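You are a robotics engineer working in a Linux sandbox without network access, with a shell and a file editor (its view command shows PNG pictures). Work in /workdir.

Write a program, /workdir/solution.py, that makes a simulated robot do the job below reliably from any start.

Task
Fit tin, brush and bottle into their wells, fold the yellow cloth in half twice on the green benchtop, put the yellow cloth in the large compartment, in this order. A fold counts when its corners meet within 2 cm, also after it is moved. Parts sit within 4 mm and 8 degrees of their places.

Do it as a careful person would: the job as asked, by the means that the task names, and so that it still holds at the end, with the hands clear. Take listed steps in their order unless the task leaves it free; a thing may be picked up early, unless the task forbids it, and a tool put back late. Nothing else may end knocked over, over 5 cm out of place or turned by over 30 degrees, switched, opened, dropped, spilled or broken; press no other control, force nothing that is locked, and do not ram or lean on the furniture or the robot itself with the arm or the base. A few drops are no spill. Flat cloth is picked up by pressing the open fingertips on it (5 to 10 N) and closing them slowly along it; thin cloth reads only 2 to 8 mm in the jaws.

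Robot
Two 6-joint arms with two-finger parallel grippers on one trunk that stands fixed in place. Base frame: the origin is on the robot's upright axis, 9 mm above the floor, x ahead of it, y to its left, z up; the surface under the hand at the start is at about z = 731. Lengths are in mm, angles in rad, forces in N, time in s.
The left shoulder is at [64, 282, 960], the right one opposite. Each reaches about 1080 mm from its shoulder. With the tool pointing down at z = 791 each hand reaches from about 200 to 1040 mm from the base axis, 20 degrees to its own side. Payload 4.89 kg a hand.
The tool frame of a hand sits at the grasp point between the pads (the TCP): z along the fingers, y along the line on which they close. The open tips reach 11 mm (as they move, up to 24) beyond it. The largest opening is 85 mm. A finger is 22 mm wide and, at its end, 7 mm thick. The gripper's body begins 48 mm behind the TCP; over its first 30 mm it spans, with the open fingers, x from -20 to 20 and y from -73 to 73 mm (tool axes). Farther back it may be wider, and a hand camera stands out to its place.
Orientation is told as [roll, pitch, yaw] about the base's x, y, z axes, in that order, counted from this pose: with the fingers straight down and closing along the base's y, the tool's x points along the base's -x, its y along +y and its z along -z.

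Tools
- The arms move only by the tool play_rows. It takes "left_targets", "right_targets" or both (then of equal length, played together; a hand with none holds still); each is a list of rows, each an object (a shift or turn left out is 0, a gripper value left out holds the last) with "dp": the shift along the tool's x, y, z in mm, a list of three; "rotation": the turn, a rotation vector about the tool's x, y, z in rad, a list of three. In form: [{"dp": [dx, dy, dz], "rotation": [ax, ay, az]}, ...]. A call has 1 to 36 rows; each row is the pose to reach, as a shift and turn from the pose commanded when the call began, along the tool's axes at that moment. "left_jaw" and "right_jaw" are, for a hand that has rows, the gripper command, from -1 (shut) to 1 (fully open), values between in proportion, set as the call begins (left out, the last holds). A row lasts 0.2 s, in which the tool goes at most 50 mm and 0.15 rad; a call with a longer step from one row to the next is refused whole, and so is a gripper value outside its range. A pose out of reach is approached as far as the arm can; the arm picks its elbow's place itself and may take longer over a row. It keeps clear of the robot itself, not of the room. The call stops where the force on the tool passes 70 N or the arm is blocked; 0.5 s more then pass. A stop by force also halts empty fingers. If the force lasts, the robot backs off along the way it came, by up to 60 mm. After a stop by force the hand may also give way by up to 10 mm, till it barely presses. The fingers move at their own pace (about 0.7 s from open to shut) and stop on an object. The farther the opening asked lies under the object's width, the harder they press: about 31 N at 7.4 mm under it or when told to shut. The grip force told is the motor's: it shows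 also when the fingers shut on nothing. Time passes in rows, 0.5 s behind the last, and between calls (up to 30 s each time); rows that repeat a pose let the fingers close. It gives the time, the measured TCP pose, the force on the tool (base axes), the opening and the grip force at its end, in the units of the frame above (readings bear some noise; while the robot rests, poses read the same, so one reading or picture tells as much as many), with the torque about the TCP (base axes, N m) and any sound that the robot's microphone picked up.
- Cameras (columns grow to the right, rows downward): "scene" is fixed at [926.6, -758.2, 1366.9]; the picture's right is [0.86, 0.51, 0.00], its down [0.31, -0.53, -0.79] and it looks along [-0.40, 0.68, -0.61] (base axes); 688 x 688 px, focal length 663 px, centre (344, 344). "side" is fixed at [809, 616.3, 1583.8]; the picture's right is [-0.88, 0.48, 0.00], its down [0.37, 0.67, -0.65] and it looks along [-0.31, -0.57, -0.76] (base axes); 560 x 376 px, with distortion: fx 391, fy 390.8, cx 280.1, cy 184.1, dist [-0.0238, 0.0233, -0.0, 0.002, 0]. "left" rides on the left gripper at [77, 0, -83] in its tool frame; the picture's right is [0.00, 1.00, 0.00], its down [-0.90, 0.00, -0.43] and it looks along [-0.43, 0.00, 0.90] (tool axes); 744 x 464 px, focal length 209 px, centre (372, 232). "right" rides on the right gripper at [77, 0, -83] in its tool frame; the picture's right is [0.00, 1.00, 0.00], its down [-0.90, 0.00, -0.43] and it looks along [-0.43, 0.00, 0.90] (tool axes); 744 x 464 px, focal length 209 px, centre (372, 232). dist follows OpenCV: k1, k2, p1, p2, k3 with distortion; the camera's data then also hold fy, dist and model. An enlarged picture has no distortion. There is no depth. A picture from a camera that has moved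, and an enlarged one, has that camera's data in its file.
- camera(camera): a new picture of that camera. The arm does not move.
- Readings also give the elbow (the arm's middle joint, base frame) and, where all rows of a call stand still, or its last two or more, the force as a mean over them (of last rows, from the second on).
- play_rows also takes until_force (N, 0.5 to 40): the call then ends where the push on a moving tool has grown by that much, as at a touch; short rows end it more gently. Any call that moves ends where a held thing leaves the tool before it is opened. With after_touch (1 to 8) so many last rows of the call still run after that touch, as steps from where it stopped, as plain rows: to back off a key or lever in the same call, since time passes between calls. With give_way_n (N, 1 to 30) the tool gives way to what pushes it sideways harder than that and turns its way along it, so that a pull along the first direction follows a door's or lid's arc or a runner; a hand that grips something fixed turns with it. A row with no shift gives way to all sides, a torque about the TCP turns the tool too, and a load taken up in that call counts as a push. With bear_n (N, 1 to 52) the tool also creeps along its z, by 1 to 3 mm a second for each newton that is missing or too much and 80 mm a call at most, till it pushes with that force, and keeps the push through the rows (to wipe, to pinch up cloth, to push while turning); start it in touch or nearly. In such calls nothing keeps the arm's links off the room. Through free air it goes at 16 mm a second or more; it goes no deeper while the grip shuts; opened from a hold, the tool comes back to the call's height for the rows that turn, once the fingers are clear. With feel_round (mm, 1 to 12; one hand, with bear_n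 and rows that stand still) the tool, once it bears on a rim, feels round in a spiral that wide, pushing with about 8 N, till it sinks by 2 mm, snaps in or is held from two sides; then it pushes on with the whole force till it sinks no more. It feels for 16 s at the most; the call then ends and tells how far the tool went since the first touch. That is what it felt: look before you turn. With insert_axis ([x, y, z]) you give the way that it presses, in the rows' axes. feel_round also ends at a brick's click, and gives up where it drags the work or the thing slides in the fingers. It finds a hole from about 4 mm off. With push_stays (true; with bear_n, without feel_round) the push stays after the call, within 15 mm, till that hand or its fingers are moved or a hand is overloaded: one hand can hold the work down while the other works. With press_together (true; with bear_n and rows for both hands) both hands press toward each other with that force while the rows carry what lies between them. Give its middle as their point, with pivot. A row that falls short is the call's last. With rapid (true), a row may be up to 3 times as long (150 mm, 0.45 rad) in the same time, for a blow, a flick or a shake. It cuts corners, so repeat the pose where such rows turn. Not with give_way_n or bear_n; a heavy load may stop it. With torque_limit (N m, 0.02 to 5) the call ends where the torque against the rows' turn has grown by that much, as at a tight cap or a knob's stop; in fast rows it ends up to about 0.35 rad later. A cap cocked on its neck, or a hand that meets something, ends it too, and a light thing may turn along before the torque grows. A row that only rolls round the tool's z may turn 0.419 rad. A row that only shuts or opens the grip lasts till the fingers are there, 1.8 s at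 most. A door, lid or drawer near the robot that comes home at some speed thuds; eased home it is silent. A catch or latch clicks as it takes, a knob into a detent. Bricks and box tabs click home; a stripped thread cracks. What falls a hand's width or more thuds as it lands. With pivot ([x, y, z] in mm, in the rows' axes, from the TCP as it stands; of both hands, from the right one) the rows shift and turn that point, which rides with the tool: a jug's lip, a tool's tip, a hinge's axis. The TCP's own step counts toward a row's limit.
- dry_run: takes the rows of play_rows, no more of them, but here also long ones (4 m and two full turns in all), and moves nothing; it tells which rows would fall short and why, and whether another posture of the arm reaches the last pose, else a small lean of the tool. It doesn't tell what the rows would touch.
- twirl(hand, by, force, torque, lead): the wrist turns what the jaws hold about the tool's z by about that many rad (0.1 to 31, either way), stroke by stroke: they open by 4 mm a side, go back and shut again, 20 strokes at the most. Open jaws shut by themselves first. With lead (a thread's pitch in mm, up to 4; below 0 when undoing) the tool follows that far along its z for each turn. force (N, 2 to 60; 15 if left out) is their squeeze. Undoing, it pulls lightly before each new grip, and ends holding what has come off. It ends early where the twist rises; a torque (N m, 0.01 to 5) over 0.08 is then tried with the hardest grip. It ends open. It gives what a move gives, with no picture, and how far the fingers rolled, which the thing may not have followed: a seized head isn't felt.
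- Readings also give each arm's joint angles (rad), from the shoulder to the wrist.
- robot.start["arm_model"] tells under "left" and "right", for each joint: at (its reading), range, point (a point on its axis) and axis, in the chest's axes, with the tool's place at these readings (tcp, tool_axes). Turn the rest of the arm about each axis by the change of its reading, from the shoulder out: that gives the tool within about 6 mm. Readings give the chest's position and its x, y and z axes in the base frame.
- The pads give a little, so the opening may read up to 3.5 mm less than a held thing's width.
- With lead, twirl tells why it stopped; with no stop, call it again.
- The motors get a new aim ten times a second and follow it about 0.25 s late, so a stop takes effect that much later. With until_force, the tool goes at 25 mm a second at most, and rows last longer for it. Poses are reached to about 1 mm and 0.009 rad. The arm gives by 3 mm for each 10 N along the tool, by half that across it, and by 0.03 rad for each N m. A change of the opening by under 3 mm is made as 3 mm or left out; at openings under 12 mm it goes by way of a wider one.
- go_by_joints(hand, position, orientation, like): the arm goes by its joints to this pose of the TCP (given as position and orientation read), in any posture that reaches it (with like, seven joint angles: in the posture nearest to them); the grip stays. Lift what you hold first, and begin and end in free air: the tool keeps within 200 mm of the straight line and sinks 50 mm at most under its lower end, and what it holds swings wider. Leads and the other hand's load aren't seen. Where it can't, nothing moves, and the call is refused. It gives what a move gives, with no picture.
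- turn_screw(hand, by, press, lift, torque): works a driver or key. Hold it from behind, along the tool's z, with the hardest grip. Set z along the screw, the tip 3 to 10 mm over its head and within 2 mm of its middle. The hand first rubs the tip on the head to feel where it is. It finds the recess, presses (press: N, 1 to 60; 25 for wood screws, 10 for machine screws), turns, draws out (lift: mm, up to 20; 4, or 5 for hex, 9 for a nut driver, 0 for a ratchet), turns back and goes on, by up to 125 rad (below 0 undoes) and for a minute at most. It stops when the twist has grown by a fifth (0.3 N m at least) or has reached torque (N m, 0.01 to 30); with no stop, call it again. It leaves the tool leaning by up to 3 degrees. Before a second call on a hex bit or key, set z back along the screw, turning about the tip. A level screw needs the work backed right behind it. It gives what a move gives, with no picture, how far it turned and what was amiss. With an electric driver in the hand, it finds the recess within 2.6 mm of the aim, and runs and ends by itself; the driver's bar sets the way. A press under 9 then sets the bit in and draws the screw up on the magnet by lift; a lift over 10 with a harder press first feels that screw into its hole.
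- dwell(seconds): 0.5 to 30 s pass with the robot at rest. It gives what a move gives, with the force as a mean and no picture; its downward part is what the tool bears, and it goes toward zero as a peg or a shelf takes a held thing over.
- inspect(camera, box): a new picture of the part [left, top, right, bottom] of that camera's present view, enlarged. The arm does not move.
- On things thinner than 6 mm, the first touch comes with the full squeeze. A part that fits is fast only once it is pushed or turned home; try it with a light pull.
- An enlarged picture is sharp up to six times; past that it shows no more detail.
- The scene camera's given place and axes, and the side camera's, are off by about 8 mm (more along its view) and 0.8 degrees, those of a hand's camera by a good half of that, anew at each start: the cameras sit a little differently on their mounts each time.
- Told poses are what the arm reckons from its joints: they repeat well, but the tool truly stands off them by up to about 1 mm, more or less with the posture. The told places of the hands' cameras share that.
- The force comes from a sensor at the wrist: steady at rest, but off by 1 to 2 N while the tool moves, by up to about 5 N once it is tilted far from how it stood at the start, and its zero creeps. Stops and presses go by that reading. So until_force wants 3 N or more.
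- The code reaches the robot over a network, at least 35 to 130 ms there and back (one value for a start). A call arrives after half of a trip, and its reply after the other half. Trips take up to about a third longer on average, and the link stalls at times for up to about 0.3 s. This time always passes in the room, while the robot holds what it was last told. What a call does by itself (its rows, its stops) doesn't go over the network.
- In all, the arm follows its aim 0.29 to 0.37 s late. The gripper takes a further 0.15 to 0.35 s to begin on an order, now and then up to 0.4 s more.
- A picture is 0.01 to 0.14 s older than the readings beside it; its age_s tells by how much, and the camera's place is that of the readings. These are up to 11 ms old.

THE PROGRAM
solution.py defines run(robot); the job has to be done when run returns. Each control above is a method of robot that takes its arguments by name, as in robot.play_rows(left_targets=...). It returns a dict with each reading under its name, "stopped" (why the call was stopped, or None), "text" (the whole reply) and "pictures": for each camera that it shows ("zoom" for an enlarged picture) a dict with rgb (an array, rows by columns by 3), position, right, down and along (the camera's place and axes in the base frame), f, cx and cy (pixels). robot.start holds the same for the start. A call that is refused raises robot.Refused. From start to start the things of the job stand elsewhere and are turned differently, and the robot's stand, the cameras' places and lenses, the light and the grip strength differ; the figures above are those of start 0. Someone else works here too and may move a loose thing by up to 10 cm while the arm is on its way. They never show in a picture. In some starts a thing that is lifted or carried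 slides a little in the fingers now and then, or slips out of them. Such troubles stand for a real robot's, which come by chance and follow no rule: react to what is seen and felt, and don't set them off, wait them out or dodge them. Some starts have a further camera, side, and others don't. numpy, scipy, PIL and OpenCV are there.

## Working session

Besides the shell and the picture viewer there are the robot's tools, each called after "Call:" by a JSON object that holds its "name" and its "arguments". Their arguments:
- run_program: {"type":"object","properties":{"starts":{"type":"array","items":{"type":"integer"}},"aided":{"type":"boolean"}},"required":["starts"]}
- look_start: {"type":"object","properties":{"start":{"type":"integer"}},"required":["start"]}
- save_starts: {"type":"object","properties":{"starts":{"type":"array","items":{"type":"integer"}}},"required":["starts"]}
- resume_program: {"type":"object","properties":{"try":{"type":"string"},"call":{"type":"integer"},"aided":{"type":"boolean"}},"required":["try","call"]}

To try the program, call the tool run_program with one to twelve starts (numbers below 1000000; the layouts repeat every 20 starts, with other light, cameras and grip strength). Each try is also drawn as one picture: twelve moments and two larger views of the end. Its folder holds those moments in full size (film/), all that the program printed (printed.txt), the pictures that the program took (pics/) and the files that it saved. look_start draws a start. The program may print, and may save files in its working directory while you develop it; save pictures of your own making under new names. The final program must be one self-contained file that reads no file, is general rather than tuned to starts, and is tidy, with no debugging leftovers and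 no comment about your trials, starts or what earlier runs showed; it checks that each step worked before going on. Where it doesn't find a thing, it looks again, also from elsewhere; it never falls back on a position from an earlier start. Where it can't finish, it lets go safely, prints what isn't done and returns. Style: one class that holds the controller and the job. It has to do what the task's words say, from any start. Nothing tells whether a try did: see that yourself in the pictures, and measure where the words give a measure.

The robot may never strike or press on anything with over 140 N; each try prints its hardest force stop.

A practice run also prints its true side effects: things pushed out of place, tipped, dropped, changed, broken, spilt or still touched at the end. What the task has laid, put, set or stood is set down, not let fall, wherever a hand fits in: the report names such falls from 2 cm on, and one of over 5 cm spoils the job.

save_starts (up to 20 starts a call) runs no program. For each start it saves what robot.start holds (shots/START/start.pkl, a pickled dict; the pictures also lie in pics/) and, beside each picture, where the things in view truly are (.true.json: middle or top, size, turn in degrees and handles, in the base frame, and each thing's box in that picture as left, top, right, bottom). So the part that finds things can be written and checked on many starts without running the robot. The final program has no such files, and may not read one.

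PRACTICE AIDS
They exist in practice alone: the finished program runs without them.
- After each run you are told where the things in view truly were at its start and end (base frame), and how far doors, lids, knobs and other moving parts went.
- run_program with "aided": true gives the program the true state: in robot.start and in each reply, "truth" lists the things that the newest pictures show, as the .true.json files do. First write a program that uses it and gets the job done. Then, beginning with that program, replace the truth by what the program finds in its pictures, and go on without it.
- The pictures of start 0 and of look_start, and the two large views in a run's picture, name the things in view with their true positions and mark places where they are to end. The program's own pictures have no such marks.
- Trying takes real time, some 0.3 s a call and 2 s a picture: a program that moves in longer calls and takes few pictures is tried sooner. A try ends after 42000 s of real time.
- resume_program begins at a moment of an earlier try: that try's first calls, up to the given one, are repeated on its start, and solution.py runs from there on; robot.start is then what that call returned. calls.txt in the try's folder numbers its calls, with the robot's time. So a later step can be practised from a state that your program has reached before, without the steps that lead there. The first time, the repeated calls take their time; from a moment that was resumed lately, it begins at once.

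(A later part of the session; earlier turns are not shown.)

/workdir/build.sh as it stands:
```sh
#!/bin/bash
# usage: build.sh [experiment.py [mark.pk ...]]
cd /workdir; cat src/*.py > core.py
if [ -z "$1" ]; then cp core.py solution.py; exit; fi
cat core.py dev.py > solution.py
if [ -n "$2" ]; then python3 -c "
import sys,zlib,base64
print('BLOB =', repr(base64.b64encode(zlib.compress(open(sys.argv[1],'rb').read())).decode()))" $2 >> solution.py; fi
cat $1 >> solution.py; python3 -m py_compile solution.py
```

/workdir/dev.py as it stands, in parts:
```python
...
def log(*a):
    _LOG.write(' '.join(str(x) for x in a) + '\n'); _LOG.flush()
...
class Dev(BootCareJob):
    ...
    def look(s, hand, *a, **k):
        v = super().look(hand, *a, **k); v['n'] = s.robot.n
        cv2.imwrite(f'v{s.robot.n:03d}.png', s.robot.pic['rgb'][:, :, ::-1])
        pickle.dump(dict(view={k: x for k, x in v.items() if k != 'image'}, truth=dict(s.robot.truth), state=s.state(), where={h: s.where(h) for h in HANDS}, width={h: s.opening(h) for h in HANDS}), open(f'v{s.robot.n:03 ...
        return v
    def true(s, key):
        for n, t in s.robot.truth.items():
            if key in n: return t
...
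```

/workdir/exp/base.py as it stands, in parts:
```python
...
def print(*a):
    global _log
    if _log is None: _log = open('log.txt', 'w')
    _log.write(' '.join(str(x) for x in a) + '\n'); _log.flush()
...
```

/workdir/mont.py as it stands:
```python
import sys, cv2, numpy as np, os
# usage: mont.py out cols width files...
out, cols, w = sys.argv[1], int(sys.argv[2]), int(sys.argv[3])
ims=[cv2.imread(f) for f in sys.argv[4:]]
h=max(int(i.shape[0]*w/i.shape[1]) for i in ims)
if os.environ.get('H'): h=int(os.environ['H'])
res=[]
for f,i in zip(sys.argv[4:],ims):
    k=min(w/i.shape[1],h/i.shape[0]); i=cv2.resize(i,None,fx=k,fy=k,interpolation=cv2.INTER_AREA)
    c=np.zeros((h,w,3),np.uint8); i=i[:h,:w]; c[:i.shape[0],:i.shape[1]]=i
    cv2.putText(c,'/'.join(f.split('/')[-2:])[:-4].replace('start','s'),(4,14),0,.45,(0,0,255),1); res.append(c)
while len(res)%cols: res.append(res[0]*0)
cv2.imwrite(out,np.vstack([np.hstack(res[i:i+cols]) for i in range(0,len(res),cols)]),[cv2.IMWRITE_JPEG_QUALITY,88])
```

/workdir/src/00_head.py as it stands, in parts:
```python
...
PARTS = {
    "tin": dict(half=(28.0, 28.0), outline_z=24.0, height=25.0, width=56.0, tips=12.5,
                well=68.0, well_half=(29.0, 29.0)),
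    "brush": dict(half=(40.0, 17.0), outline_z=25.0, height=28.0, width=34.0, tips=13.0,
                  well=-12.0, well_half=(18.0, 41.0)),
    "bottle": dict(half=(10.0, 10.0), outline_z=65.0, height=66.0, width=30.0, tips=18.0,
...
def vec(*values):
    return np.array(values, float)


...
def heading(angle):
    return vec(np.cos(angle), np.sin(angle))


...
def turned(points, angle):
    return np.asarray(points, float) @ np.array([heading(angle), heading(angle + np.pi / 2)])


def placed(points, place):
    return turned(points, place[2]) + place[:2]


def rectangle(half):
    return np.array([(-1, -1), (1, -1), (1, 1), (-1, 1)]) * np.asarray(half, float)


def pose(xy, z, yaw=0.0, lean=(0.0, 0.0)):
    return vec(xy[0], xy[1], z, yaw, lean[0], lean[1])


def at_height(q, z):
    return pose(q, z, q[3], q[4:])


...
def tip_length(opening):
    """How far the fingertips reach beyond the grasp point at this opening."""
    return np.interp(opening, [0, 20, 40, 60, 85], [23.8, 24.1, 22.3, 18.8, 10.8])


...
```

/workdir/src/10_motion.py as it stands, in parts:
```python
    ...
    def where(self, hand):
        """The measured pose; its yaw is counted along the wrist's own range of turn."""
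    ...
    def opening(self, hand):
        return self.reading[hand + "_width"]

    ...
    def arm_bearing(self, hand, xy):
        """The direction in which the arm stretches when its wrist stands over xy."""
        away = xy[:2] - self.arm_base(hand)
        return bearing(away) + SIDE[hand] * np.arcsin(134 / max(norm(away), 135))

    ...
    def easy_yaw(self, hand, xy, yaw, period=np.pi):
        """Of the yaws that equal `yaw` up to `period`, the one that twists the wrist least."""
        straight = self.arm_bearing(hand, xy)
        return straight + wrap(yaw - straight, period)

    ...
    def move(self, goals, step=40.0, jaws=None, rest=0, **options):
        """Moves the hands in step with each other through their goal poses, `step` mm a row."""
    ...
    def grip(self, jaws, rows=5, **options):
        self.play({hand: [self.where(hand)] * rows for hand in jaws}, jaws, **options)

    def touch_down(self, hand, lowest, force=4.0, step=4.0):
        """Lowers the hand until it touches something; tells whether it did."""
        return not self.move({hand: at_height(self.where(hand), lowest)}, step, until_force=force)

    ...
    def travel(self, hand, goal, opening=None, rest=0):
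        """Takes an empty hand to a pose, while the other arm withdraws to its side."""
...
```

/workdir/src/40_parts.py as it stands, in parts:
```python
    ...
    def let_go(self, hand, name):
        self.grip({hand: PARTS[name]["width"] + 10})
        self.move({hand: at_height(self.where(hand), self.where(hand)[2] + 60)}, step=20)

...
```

```bash
cd /workdir; F='spot_part|fit_insert|measure_box|before carry|handover_spot| locate|touch_down|^height|MARK|settle'; grep -Ev "$F" runs/005_start0/log.txt | cut -c1-200 | tail -14; for s in 17 19; do echo == $s;  grep -Ev "$F" runs/005_start$s/log.txt | cut -c1-200 | grep -v "^  *File\|^    " | head -48; done
```

```text
   after carry 129 [ 787.7  -354.1   825.7    -1.51    0.01   -0.  ] 34.0 {centre: [787, -354, 804], yaw: -86, tilt: 0}
   let go at [ 788.   -353.3   784.3    -1.51    0.01   -0.  ] over bench 53.09999999999991 34.0 [0.1, -0.2, 2.0]
[136 274s] insert(brush, [-0.09  0.    0.  ]) -> None {centre: [787, -353, 763], yaw: -86, tilt: 0}
 [138 276s] fit_part(brush, <view 138>, [ 788.   -353.47    1.63], 20.00) -> ([ 788.36 -353.54    1.63], 17.53) {centre: [787, -353, 763], yaw: -86, tilt: 0}
[138 276s] sits_in_well(brush) -> True {centre: [787, -353, 763], yaw: -86, tilt: 0}
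 [142 284s] fit_part(bottle, <view 142>, [532. 164.   0.], 0.00) -> ([532.85 163.14  -0.13], -1.33) {centre: [532, 163, 764], yaw: -27, tilt: 0}
[149 295s] take(right, bottle, [532.85 163.14  -0.13]) -> [0.78 0.   0.  ] {centre: [532, 162, 764], yaw: -27, tilt: 0}
 [152 304s] carry(right, bottle, [ 791.74 -422.31  772.3     0.06    0.      0.  ]) -> True {centre: [791, -423, 826], yaw: -64, tilt: 0}
   after carry 153 [ 791.6  -422.7   834.9     0.07   -0.      0.  ] 29.5 {centre: [791, -423, 826], yaw: -64, tilt: 0}
   let go at [ 792.4  -421.9   790.3     0.06   -0.      0.  ] over bench 59.09999999999991 29.5 [0.7, -0.1, 2.1]
[160 316s] insert(bottle, [0.78 0.   0.  ]) -> None {centre: [792, -422, 782], yaw: -64, tilt: 0}
 [162 317s] fit_part(bottle, <view 162>, [ 792.51 -422.26    1.63], 20.00) -> ([ 793.23 -421.72    1.52], 16.39) {centre: [792, -422, 782], yaw: -64, tilt: 0}
[162 317s] sits_in_well(bottle) -> True {centre: [792, -422, 782], yaw: -64, tilt: 0}
END 317.4 real 261.9912450313568 cpu 6.46351622
== 17
[7 15s] spot_box(<view 2>) -> [ 700.95 -252.56    0.11] 
 [16 33s] spot_box(<view 16>) -> [ 711.73 -265.79    0.11] 
[16 33s] calibrate(right) -> False 
[24 49s] calibrate(right) -> True 
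[33 74s] calibrate(left) -> True 
z 731.4000000000001 {yaw: -84, top: [722, 72, 731]} box [ 705.98 -267.37    0.11] {centre: [603, -278, 746], yaw: -84, tilt: 0} mount {'left': array([ 1.92,  0.65, -4.67,  0.  , -0.01,  0.  ]), 'right
 [45 110s] fit_part(tin, <view 45>, [406. 414.   0.], 0.00) -> ([404.94 412.92  -0.47], -2.23) {centre: [406, 412, 744], yaw: -70, tilt: 0}
[49 116s] take(left, tin, [404.94 412.92  -0.47]) -> [-0.2  0.   0. ] {centre: [405, 413, 744], yaw: -70, tilt: 0}
 [51 121s] carry(left, tin, [560.   125.   763.8    0.38   0.     0.  ]) -> True {centre: [559, 124, 757], yaw: -70, tilt: 0}
   after carry 52 [558.9  124.3  777.1    0.38  -0.     0.  ] 56.1 {centre: [559, 124, 757], yaw: -70, tilt: 0}
   let go at [558.9  124.6  763.7    0.38  -0.     0.  ] over bench 32.299999999999955 56.1 [0.7, -0.2, -0.2]
[55 126s] hand_over(tin) -> None {centre: [559, 125, 744], yaw: -70, tilt: 0}
 [60 138s] fit_part(tin, <view 60>, [558. 124.   0.], 0.00) -> ([559.27 124.23   0.41], -1.27) {centre: [559, 125, 744], yaw: -70, tilt: 0}
[66 148s] take(right, tin, [559.27 124.23   0.41]) -> [0.35 0.   0.  ] {centre: [559, 124, 744], yaw: -70, tilt: 0}
 [68 152s] carry(right, tin, [ 698.25 -199.61  762.9     0.11    0.      0.  ]) -> True {centre: [699, -200, 788], yaw: -101, tilt: 1}
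   after carry 69 [ 698.7  -199.6   806.5     0.11   -0.     -0.01] 56.1 {centre: [699, -200, 787], yaw: -101, tilt: 1}
   let go at [ 698.1  -199.2   781.      0.11    0.      0.  ] over bench 49.59999999999991 56.1 [-1.1, 0.6, 1.1]
[76 163s] insert(tin, [0.35 0.   0.  ]) -> None {centre: [698, -199, 762], yaw: -101, tilt: 0}
 [78 165s] fit_part(tin, <view 78>, [ 698.59 -199.57    1.68], 20.00) -> ([ 698.28 -199.65    1.98], 17.00) {centre: [698, -199, 762], yaw: -101, tilt: 0}
[78 165s] sits_in_well(tin) -> True {centre: [698, -199, 762], yaw: -101, tilt: 0}
 [83 174s] fit_part(brush, <view 83>, [532.   394.     1.57], 0.00) -> ([532.86 393.09   1.63], -0.35) {centre: [535, 393, 745], yaw: -87, tilt: 0}
[88 182s] take(left, brush, [532.86 393.09   1.63]) -> [-0.11  0.    0.  ] {centre: [534, 393, 745], yaw: -87, tilt: 0}
 [90 187s] carry(left, brush, [560.   125.   767.9    0.65   0.     0.  ]) -> True {centre: [562, 125, 758], yaw: -143, tilt: 1}
   after carry 91 [561.1  125.6  781.     0.65  -0.     0.01] 34.0 {centre: [562, 125, 758], yaw: -143, tilt: 1}
   let go at [561.5  125.4  768.     0.65  -0.     0.01] over bench 36.59999999999991 34.0 [0.3, -0.3, 0.2]
[94 192s] hand_over(brush) -> None {centre: [562, 125, 745], yaw: -143, tilt: 0}
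 [99 204s] fit_part(brush, <view 99>, [562.  124.    0.7], 0.00) -> ([561.98 124.93   0.65], -0.63) {centre: [562, 125, 745], yaw: -143, tilt: 0}
[106 214s] take(right, brush, [561.98 124.93   0.65]) -> [0.43 0.   0.  ] {centre: [562, 125, 745], yaw: -143, tilt: 0}
 [108 222s] carry(right, brush, [ 707.07 -278.96  767.     -1.46    0.      0.  ]) -> True {centre: [705, -279, 804], yaw: 96, tilt: 0}
   after carry 109 [ 705.4  -279.2   825.7    -1.46   -0.01    0.  ] 34.0 {centre: [705, -280, 804], yaw: 96, tilt: 0}
   let go at [ 707.9  -279.    784.9    -1.46   -0.     -0.  ] over bench 53.499999999999886 34.0 [-0.3, 0.3, 1.1]
[114 230s] insert(brush, [0.43 0.   0.  ]) -> None {centre: [708, -280, 763], yaw: 96, tilt: 0}
 [116 232s] fit_part(brush, <view 116>, [ 707.12 -279.38    1.68], 20.00) -> ([ 707.62 -279.47    1.68], 14.94) {centre: [708, -280, 763], yaw: 96, tilt: 0}
[116 232s] sits_in_well(brush) -> False {centre: [708, -280, 763], yaw: 96, tilt: 0}
Traceback (most recent call last):
RuntimeError: the brush could not be measured

END 279.9 real 238.97491693496704 cpu 11.801334368
== 19
[7 15s] spot_box(<view 2>) -> [ 697.56 -291.03    0.14] 
 [16 33s] spot_box(<view 16>) -> [ 711.97 -278.98    0.15] 
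[16 33s] calibrate(right) -> False 
[24 51s] calibrate(right) -> True 
[33 77s] calibrate(left) -> True 
z 733.6 {yaw: -82, top: [714, 61, 734]} box [ 710.78 -278.37    0.15] {centre: [610, -293, 749], yaw: -82, tilt: 0} mount {'left': array([10.38,  3.54,  0.92, -0.  ,  0.  , -0.  ]), 'right': array([ 1
 [44 111s] fit_part(tin, <view 44>, [386. 342.   0.], 0.00) -> ([385.62 343.4    0.12], -0.25) {centre: [386, 344, 747], yaw: -136, tilt: 0}
[51 122s] take(right, tin, [385.62 343.4    0.12]) -> [0.02 0.   0.  ] {centre: [386, 344, 747], yaw: -136, tilt: 0}
 [54 132s] carry(right, tin, [ 700.72 -211.3   765.1     0.15    0.      0.  ]) -> True {centre: [701, -211, 791], yaw: 177, tilt: 1}
   after carry 55 [ 700.3  -211.1   809.6     0.14   -0.01    0.01] 55.7 {centre: [701, -211, 791], yaw: 177, tilt: 1}
   let go at [ 701.   -212.    783.      0.14   -0.      0.  ] over bench 49.39999999999998 55.7 [-0.4, 0.6, 0.9]
[62 143s] insert(tin, [0.02 0.   0.  ]) -> None {centre: [702, -211, 765], yaw: 177, tilt: 0}
 [64 145s] fit_part(tin, <view 64>, [ 700.74 -211.3     1.72], 20.00) -> ([ 700.45 -211.74    1.92], 17.88) {centre: [702, -211, 765], yaw: 177, tilt: 0}
[64 145s] sits_in_well(tin) -> True {centre: [702, -211, 765], yaw: 177, tilt: 0}
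 [68 151s] fit_part(brush, <view 68>, [436.     2.     0.35], 0.00) -> ([436.94   2.08   0.37], -0.48) {centre: [438, 3, 748], yaw: -159, tilt: 0}
[75 162s] take(right, brush, [436.94   2.08   0.37]) -> [0.1 0.  0. ] {centre: [438, 3, 748], yaw: -159, tilt: 0}
   STOP 77 stopped in row 20 (right hand): the held thing left the tool; the commanded pose is now the measured one
 [77 167s] carry(right, brush, [ 712.44 -290.19  769.2    -1.42    0.      0.  ]) -> False {centre: [596, -267, 752], yaw: 124, tilt: 0}
   after carry 78 [ 622.3  -300.5   794.4    -1.18   -0.      0.  ] 0.0 {centre: [596, -267, 752], yaw: 124, tilt: 0}
   let go at [ 622.3  -300.5   794.4    -1.18   -0.      0.  ] over bench 60.799999999999955 0.0 [-0.5, -0.2, 0.3]
[80 171s] insert(brush, [0.1 0.  0. ]) -> None {centre: [596, -267, 752], yaw: 124, tilt: 0}
 [82 173s] fit_part(brush, <view 82>, [ 712.45 -290.29    1.72], 20.00) -> None {centre: [596, -267, 752], yaw: 124, tilt: 0}
[82 173s] sits_in_well(brush) -> False {centre: [596, -267, 752], yaw: 124, tilt: 0}
 [86 181s] fit_part(brush, <view 86>, [ 596.   -268.      2.09], 0.00) -> ([ 593.58 -267.93    2.17], -8.17) {centre: [596, -267, 752], yaw: 124, tilt: 0}
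 [88 184s] fit_part(brush, <view 88>, [ 594.   -266.      2.09], 0.00) -> ([ 594.81 -267.1     2.17], 4.05) {centre: [596, -267, 752], yaw: 124, tilt: 0}
[95 195s] take(right, brush, [ 594.81 -267.1     2.17]) -> [0.26 0.   0.  ] {centre: [596, -267, 752], yaw: 124, tilt: 0}
   STOP 97 stopped in row 10 (right hand): the held thing left the tool; the commanded pose is now the measured one
 [97 198s] carry(right, brush, [ 712.5  -290.22  769.4    -1.42    0.      0.  ]) -> False {centre: [652, -332, 752], yaw: 110, tilt: 0}
   after carry 98 [ 692.1  -303.5   828.3    -1.36    0.     -0.  ] 0.0 {centre: [652, -332, 752], yaw: 110, tilt: 0}
   let go at [ 692.1  -303.5   828.3    -1.36    0.     -0.  ] over bench 94.69999999999993 0.0 [-0.3, -0.2, 0.0]
[100 202s] insert(brush, [0.26 0.   0.  ]) -> None {centre: [652, -332, 752], yaw: 110, tilt: 0}
 [102 204s] fit_part(brush, <view 102>, [ 712.54 -290.48    1.72], 20.00) -> ([ 714.16 -290.72    1.7 ], -11.89) {centre: [652, -332, 752], yaw: 110, tilt: 0}
[102 204s] sits_in_well(brush) -> False {centre: [652, -332, 752], yaw: 110, tilt: 0}
 [106 212s] fit_part(brush, <view 106>, [ 648.   -334.      1.92], 0.00) -> ([ 650.46 -331.9     1.92], 4.18) {centre: [652, -332, 752], yaw: 110, tilt: 0}
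 [108 215s] fit_part(brush, <view 108>, [ 650.   -334.      1.92], 0.00) -> ([ 650.62 -331.5     1.92], 4.27) {centre: [652, -332, 752], yaw: 110, tilt: 0}
   let go at [ 650.4  -331.5   782.4    -1.22   -0.      0.  ] over bench 48.799999999999955 49.6 [-1.3, 0.1, 1.8]
[116 227s] take(right, brush, [ 650.62 -331.5     1.92]) -> None {centre: [652, -332, 752], yaw: 110, tilt: 0}
 [120 235s] fit_part(brush, <view 120>, [ 648.   -332.      1.92], 0.00) -> ([ 650.36 -331.5     1.92], 4.16) {centre: [652, -332, 752], yaw: 110, tilt: 0}
   let go at [ 650.5  -331.4   782.3    -1.23   -0.      0.  ] over bench 48.69999999999993 50.5 [-0.3, 0.0, 0.3]
[128 247s] take(right, brush, [ 650.36 -331.5     1.92]) -> None {centre: [652, -332, 752], yaw: 110, tilt: 0}
 [132 255s] fit_part(brush, <view 132>, [ 648.   -332.      1.92], 0.00) -> ([ 650.47 -331.92    1.92], 4.27) {centre: [652, -332, 752], yaw: 110, tilt: 0}
   let go at [ 649.8  -331.7   782.2    -1.23   -0.      0.  ] over bench 48.60000000000002 50.5 [-1.0, 0.1, 1.3]
[140 267s] take(right, brush, [ 650.47 -331.92    1.92]) -> None {centre: [652, -332, 752], yaw: 110, tilt: 0}
 [144 275s] fit_part(brush, <view 144>, [ 648.   -332.      1.92], 0.00) -> ([ 650.31 -331.83    1.92], 4.18) {centre: [652, -332, 752], yaw: 110, tilt: 0}
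   let go at [ 650.5  -331.5   782.4    -1.22   -0.      0.  ] over bench 48.799999999999955 50.5 [-1.0, -0.6, 1.6]
[152 287s] take(right, brush, [ 650.31 -331.83    1.92]) -> None {centre: [652, -332, 752], yaw: 110, tilt: 0}
 [156 295s] fit_part(brush, <view 156>, [ 648.   -332.      1.92], 0.00) -> ([ 650.43 -331.87    1.92], 4.13) {centre: [652, -332, 752], yaw: 110, tilt: 0}
   let go at [ 650.6  -333.1   781.8    -1.23    0.01    0.  ] over bench 48.19999999999993 50.5 [-0.6, -0.2, 0.6]
```

```bash
cd /workdir; cat > crop.py <<'E'
import sys,cv2
# crop.py x0 y0 x1 y1 files -> view/c_*.png
b=list(map(int,sys.argv[1:5]))
for i,f in enumerate(sys.argv[5:]):
    o='view/c_'+f.split('/')[-2].replace('start','s')+'_'+f.split('/')[-1]; cv2.imwrite(o,cv2.imread(f)[b[1]:b[3],b[0]:b[2]]); print(o)
E
R=runs/005_start; python3 mont.py view/m.jpg 4 480 $(python3 crop.py 212 130 532 350 ${R}0/v{088,090,127,129,151,153}.png ${R}19/v{053,055,076,078,096,098}.png 2>/dev/null) ${R}19/v{106,102}.png ${R}17/v{083,116}.png; ls ${R}19/v*.png | tr '\n' ' ' | sed 's/runs.005_start19.//g'; grep -h settle ${R}*/log.txt | head -30
```

```text
v002.png v003.png v009.png v011.png v013.png v015.png v016.png v018.png v020.png v022.png v024.png v027.png v029.png v031.png v033.png v042.png v044.png v052.png v055.png v064.png v066.png v068.png v076.png v078.png v082.png v084.png v086.png v088.png v096.png v098.png v102.png v104.png v106.png v108.png v118.png v120.png v130.png v132.png v142.png v144.png v154.png v156.png v166.png v168.png    settle 4 calls err [ 0.13  0.54  0.1   0.   -0.01 -0.  ]
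   settle 4 calls err [ 0.19  0.05  0.2  -0.    0.   -0.  ]
   settle 4 calls err [-0.28  0.23 -0.2  -0.   -0.    0.  ]
   settle 4 calls err [-0.16  0.7   0.    0.   -0.   -0.  ]
   settle 4 calls err [ 0.72 -0.44 -0.74 -0.   -0.    0.  ]
   settle 1 calls err [ 0.14 -0.17 -0.04  0.   -0.   -0.  ]
   settle 4 calls err [-0.1  -0.54  0.1  -0.    0.    0.  ]
   settle 4 calls err [-0.15  0.16 -0.2   0.    0.    0.01]
   settle 4 calls err [ 0.26  0.81 -0.1  -0.   -0.    0.  ]
   settle 2 calls err [-0.01 -0.24 -0.4  -0.   -0.    0.  ]
   settle 4 calls err [-0.55 -0.33 -0.5   0.   -0.01  0.01]
   settle 4 calls err [ 0.8   0.57  0.6  -0.   -0.01 -0.  ]
   settle 1 calls err [0.01 0.11 0.16 0.   0.   0.  ]
   settle 4 calls err [ 0.15  0.1  -0.2  -0.   -0.   -0.  ]
   settle 1 calls err [-0.07  0.12  0.1  -0.   -0.    0.  ]
   settle 3 calls err [-0.03  0.07  0.3   0.   -0.    0.  ]
   settle 1 calls err [-0.14 -0.12 -0.3   0.   -0.   -0.  ]
   settle 3 calls err [-0.07 -0.03  0.7   0.    0.    0.  ]
   settle 4 calls err [ 0.45 -0.09  0.    0.    0.    0.  ]
   settle 2 calls err [ 0.14 -0.09 -0.34 -0.    0.   -0.  ]
   settle 4 calls err [-0.38 -0.13  0.06  0.    0.    0.  ]
   settle 2 calls err [ 0.13  0.16  0.   -0.   -0.   -0.  ]
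   settle 4 calls err [-0.12  0.3   0.8  -0.    0.    0.01]
   settle 4 calls err [ 0.28 -0.5  -0.6  -0.   -0.   -0.  ]
   settle 4 calls err [ 0.06  0.22  0.26 -0.    0.    0.  ]
   settle 4 calls err [ 0.29  0.6  -0.04  0.01 -0.   -0.  ]
   settle 4 calls err [-0.12 -0.2  -0.04  0.   -0.    0.  ]
   settle 4 calls err [ 0.74 -0.1  -0.04 -0.01 -0.    0.  ]
   settle 4 calls err [-0.67  0.22 -0.24 -0.   -0.01  0.  ]
   settle 4 calls err [-0.01  0.03  0.26  0.   -0.01  0.  ]
```

View /workdir/view/m.jpg

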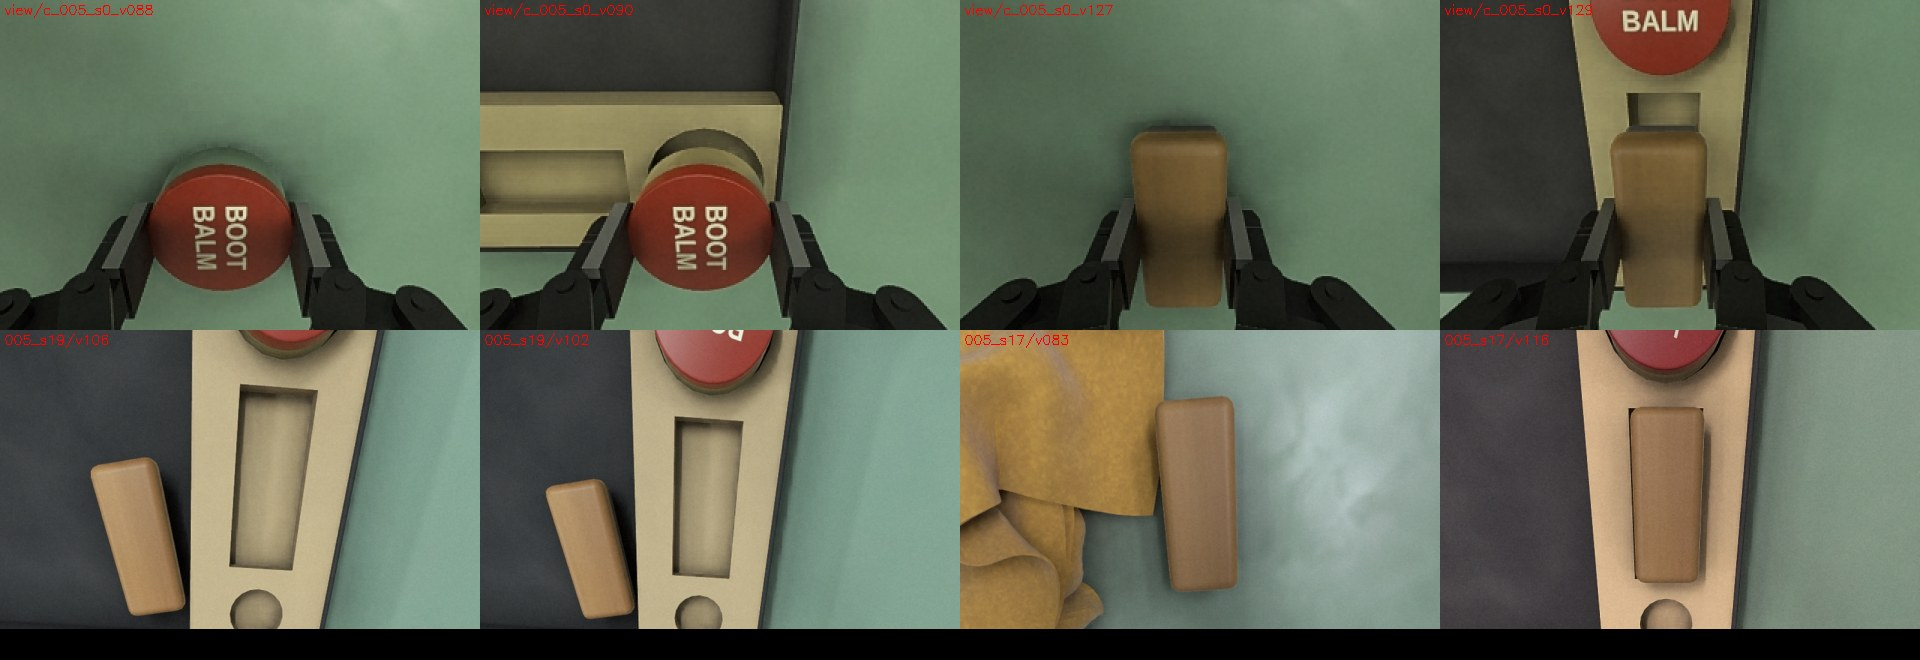

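```bash
cd /workdir; cat >> dev.py <<'E'
def cheat(s):
    t = s.true('benchtop'); s.bench_z = t['top'][2]; a = np.radians(t['yaw'] + 90)
    s.bench = placed(rectangle((345, 610)), vec(*t['top'][:2], a))
    s.box = vec(*(vec(*s.true('care box')['centre'][:2]) + 103 * heading(a)), a)
    s.T = vec(*t['top'][:2], a)
def tplace(s, name):
    t = s.true(name); return vec(*t['centre'][:2], np.radians(t['yaw']))
E
cat > exp/p2.py <<'E'
@guarded
def run(s):
    cheat(s)
    for name in ('brush','bottle','tin'):
        for rep in range(4):
            p = tplace(s, name); h = 'left'; part = PARTS[name]
            t = s.true(name)
            if t['tilt'] > 10: log(name, 'tilted', t); break
            yaw = s.easy_yaw(h, p, p[2]) if name == 'brush' else s.arm_bearing(h, p)
            tips = part['tips'] if rep % 2 else 3
            g = pose(p, s.bench_z + tips + tip_length(part['width']), yaw)
            s.travel(h, at_height(g, g[2] + 70), part['width'] + 14); s.move({h: g}, step=15); s.grip({h: 0}, rows=6)
            s.look(h); log(name, 'tips', tips, 'pic', s.robot.n)
            goals = [at_height(g, g[2] + 14)] + [at_height(g, g[2] + 14) + vec(*turned((0, -50 * (i % 2)), s.T[2]), 0, 0, 0, 0) for i in range(1, 9)]
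            for q in goals:
                ok = s.move({h: q}, step=15); w = s.where(h); t = s.true(name)
                log('  ', s.reading['time'], ok, turned(vec(*t['centre'][:2]) - w[:2], -w[3]).round(), round(t['centre'][2] - w[2]), t['tilt'], s.opening(h), s.reading[h + '_gripper_force'])
                if not ok: break
            s.look(h)
            if ok: s.touch_down(h, g[2] - 4)
            s.let_go(h, name); s.look(h)
E
./build.sh exp/p2.py
```

```text
(no output)
```

Call:
{"name": "run_program", "arguments": {"starts": [19,1,2,3,4,5], "aided": true}}

```text
start 19: the program ran to its end; ended at 310 s after 217 calls; force stops 0; side effects: none; picture: runs/006_start19/film.png
truly, at the start (base frame, mm): red balm tin middle [386.0, 344.0, 747.0], turned -136.0 degrees; boot brush middle [438.0, 3.0, 748.0], turned -159.0 degrees; small oil bottle middle [555.0, 133.0, 767.0], turned 29.0 degrees; yellow cloth middle [600.0, 255.0, 754.0], its own corners [[574.0, 378.0, 737.0], [599.0, 251.0, 735.0], [705.0, 143.0, 735.0], [518.0, 275.0, 744.0]], 29% lying open; green benchtop top [714.0, 61.0, 734.0], turned -82.0 degrees; large compartment top [570.0, -299.0, 738.0], turned -82.0 degrees; black care box middle [610.0, -293.0, 749.0], turned -82.0 degrees
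truly, at the end (base frame, mm): red balm tin middle [394.0, 391.0, 747.0], turned -134.0 degrees; boot brush middle [439.0, 3.0, 748.0], turned -159.0 degrees; small oil bottle middle [555.0, 135.0, 767.0], turned 28.0 degrees; yellow cloth middle [601.0, 253.0, 752.0], its own corners [[578.0, 386.0, 744.0], [599.0, 251.0, 735.0], [720.0, 156.0, 740.0], [510.0, 269.0, 743.0]], 31% lying open; green benchtop top [714.0, 61.0, 734.0], turned -82.0 degrees; large compartment top [570.0, -299.0, 738.0], turned -82.0 degrees

start 1: the program ran to its end; ended at 298 s after 210 calls; force stops 0; side effects: none; picture: runs/006_start1/film.png
truly, at the start (base frame, mm): red balm tin middle [582.0, 324.0, 751.0], turned -137.0 degrees; boot brush middle [585.0, -10.0, 752.0], turned 22.0 degrees; small oil bottle middle [558.0, 186.0, 771.0], turned -73.0 degrees; yellow cloth middle [741.0, 256.0, 756.0], its own corners [[762.0, 378.0, 739.0], [712.0, 272.0, 739.0], [797.0, 130.0, 739.0], [654.0, 283.0, 739.0]], 29% lying open; green benchtop top [836.0, -50.0, 738.0], turned -84.0 degrees; large compartment top [674.0, -402.0, 742.0], turned -84.0 degrees; black care box middle [714.0, -398.0, 753.0], turned -84.0 degrees
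truly, at the end (base frame, mm): red balm tin middle [583.0, 326.0, 751.0], turned -135.0 degrees; boot brush middle [585.0, -45.0, 752.0], turned 23.0 degrees; small oil bottle middle [557.0, 184.0, 771.0], turned -74.0 degrees; yellow cloth middle [741.0, 256.0, 756.0], its own corners [[762.0, 378.0, 739.0], [712.0, 272.0, 739.0], [797.0, 130.0, 739.0], [654.0, 283.0, 739.0]], 29% lying open; green benchtop top [836.0, -50.0, 738.0], turned -84.0 degrees; large compartment top [674.0, -402.0, 742.0], turned -84.0 degrees

start 2: the program ran to its end; ended at 303 s after 217 calls; force stops 0; side effects: none; picture: runs/006_start2/film.png
truly, at the start (base frame, mm): red balm tin middle [628.0, 229.0, 752.0], turned -89.0 degrees; boot brush middle [532.0, -122.0, 753.0], turned -160.0 degrees; small oil bottle middle [511.0, -32.0, 772.0], turned 55.0 degrees; yellow cloth middle [776.0, -64.0, 760.0], its own corners [[734.0, 43.0, 740.0], [759.0, -67.0, 740.0], [892.0, -172.0, 740.0], [702.0, -55.0, 742.0]], 27% lying open; green benchtop top [758.0, -275.0, 739.0], turned -103.0 degrees; large compartment top [494.0, -558.0, 743.0], turned -103.0 degrees; black care box middle [533.0, -567.0, 754.0], turned -103.0 degrees
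truly, at the end (base frame, mm): red balm tin middle [628.0, 228.0, 752.0], turned -88.0 degrees; boot brush middle [532.0, -122.0, 753.0], turned -160.0 degrees; small oil bottle middle [510.0, -31.0, 772.0], turned 54.0 degrees; yellow cloth middle [776.0, -64.0, 760.0], its own corners [[734.0, 43.0, 740.0], [759.0, -67.0, 740.0], [892.0, -172.0, 740.0], [702.0, -55.0, 742.0]], 27% lying open; green benchtop top [758.0, -275.0, 739.0], turned -103.0 degrees; large compartment top [494.0, -558.0, 743.0], turned -103.0 degrees; black care box middle [533.0, -567.0, 754.0], turned -103.0 degrees

start 3: the program ran to its end; ended at 286 s after 205 calls; force stops 0; side effects: none; picture: runs/006_start3/film.png
truly, at the start (base frame, mm): red balm tin middle [546.0, 24.0, 762.0], turned 173.0 degrees; boot brush middle [417.0, 266.0, 764.0], turned 143.0 degrees; small oil bottle middle [392.0, 361.0, 783.0], turned -53.0 degrees; yellow cloth middle [626.0, 223.0, 769.0], its own corners [[606.0, 377.0, 754.0], [635.0, 222.0, 751.0], [730.0, 125.0, 751.0], [541.0, 222.0, 753.0]], 29% lying open; green benchtop top [684.0, -5.0, 750.0], turned -85.0 degrees; large compartment top [521.0, -357.0, 754.0], turned -85.0 degrees; black care box middle [561.0, -353.0, 765.0], turned -85.0 degrees
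truly, at the end (base frame, mm): red balm tin middle [547.0, 22.0, 762.0], turned -179.0 degrees; boot brush middle [355.0, 238.0, 764.0], turned 144.0 degrees; small oil bottle middle [392.0, 362.0, 783.0], turned -49.0 degrees; yellow cloth middle [626.0, 223.0, 769.0], its own corners [[606.0, 377.0, 754.0], [635.0, 222.0, 751.0], [730.0, 125.0, 751.0], [541.0, 222.0, 753.0]], 29% lying open; green benchtop top [684.0, -5.0, 750.0], turned -85.0 degrees; large compartment top [521.0, -357.0, 754.0], turned -85.0 degrees; black care box middle [561.0, -353.0, 765.0], turned -85.0 degrees

start 4: the program ran to its end; ended at 309 s after 217 calls; force stops 0; side effects: none; picture: runs/006_start4/film.png
truly, at the start (base frame, mm): red balm tin middle [556.0, 440.0, 747.0], turned -161.0 degrees; boot brush middle [556.0, 287.0, 749.0], turned -55.0 degrees; small oil bottle middle [489.0, 173.0, 768.0], turned 25.0 degrees; yellow cloth middle [721.0, 323.0, 760.0], its own corners [[708.0, 441.0, 735.0], [710.0, 316.0, 735.0], [813.0, 251.0, 739.0], [683.0, 329.0, 739.0]], 18% lying open; green benchtop top [815.0, 97.0, 735.0], turned -83.0 degrees; large compartment top [663.0, -260.0, 739.0], turned -83.0 degrees; black care box middle [703.0, -255.0, 750.0], turned -83.0 degrees
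truly, at the end (base frame, mm): red balm tin middle [556.0, 440.0, 747.0], turned -161.0 degrees; boot brush middle [556.0, 288.0, 749.0], turned -55.0 degrees; small oil bottle middle [490.0, 174.0, 768.0], turned 29.0 degrees; yellow cloth middle [721.0, 323.0, 760.0], its own corners [[708.0, 441.0, 735.0], [710.0, 316.0, 735.0], [813.0, 251.0, 739.0], [683.0, 329.0, 739.0]], 18% lying open; green benchtop top [815.0, 97.0, 735.0], turned -83.0 degrees; large compartment top [663.0, -260.0, 739.0], turned -83.0 degrees

start 5: the program ran to its end; ended at 251 s after 177 calls; force stops 1, the hardest at 168 N; side effects: none; picture: runs/006_start5/film.png
truly, at the start (base frame, mm): red balm tin middle [408.0, 463.0, 745.0], turned -81.0 degrees; boot brush middle [518.0, 261.0, 746.0], turned 65.0 degrees; small oil bottle middle [447.0, 398.0, 765.0], turned -127.0 degrees; yellow cloth middle [660.0, 397.0, 750.0], its own corners [[655.0, 551.0, 733.0], [651.0, 394.0, 733.0], [760.0, 289.0, 733.0], [572.0, 398.0, 737.0]], 31% lying open; green benchtop top [769.0, 147.0, 732.0], turned -78.0 degrees; large compartment top [650.0, -222.0, 736.0], turned -78.0 degrees; black care box middle [689.0, -214.0, 747.0], turned -78.0 degrees
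truly, at the end (base frame, mm): red balm tin middle [409.0, 465.0, 745.0], turned -87.0 degrees; boot brush middle [519.0, 245.0, 749.0], turned 65.0 degrees; small oil bottle middle [465.0, 358.0, 747.0], turned -165.0 degrees; yellow cloth middle [660.0, 397.0, 750.0], its own corners [[655.0, 551.0, 733.0], [651.0, 394.0, 733.0], [760.0, 289.0, 733.0], [572.0, 398.0, 737.0]], 31% lying open; green benchtop top [769.0, 147.0, 732.0], turned -78.0 degrees; large compartment top [650.0, -222.0, 736.0], turned -78.0 degrees
```

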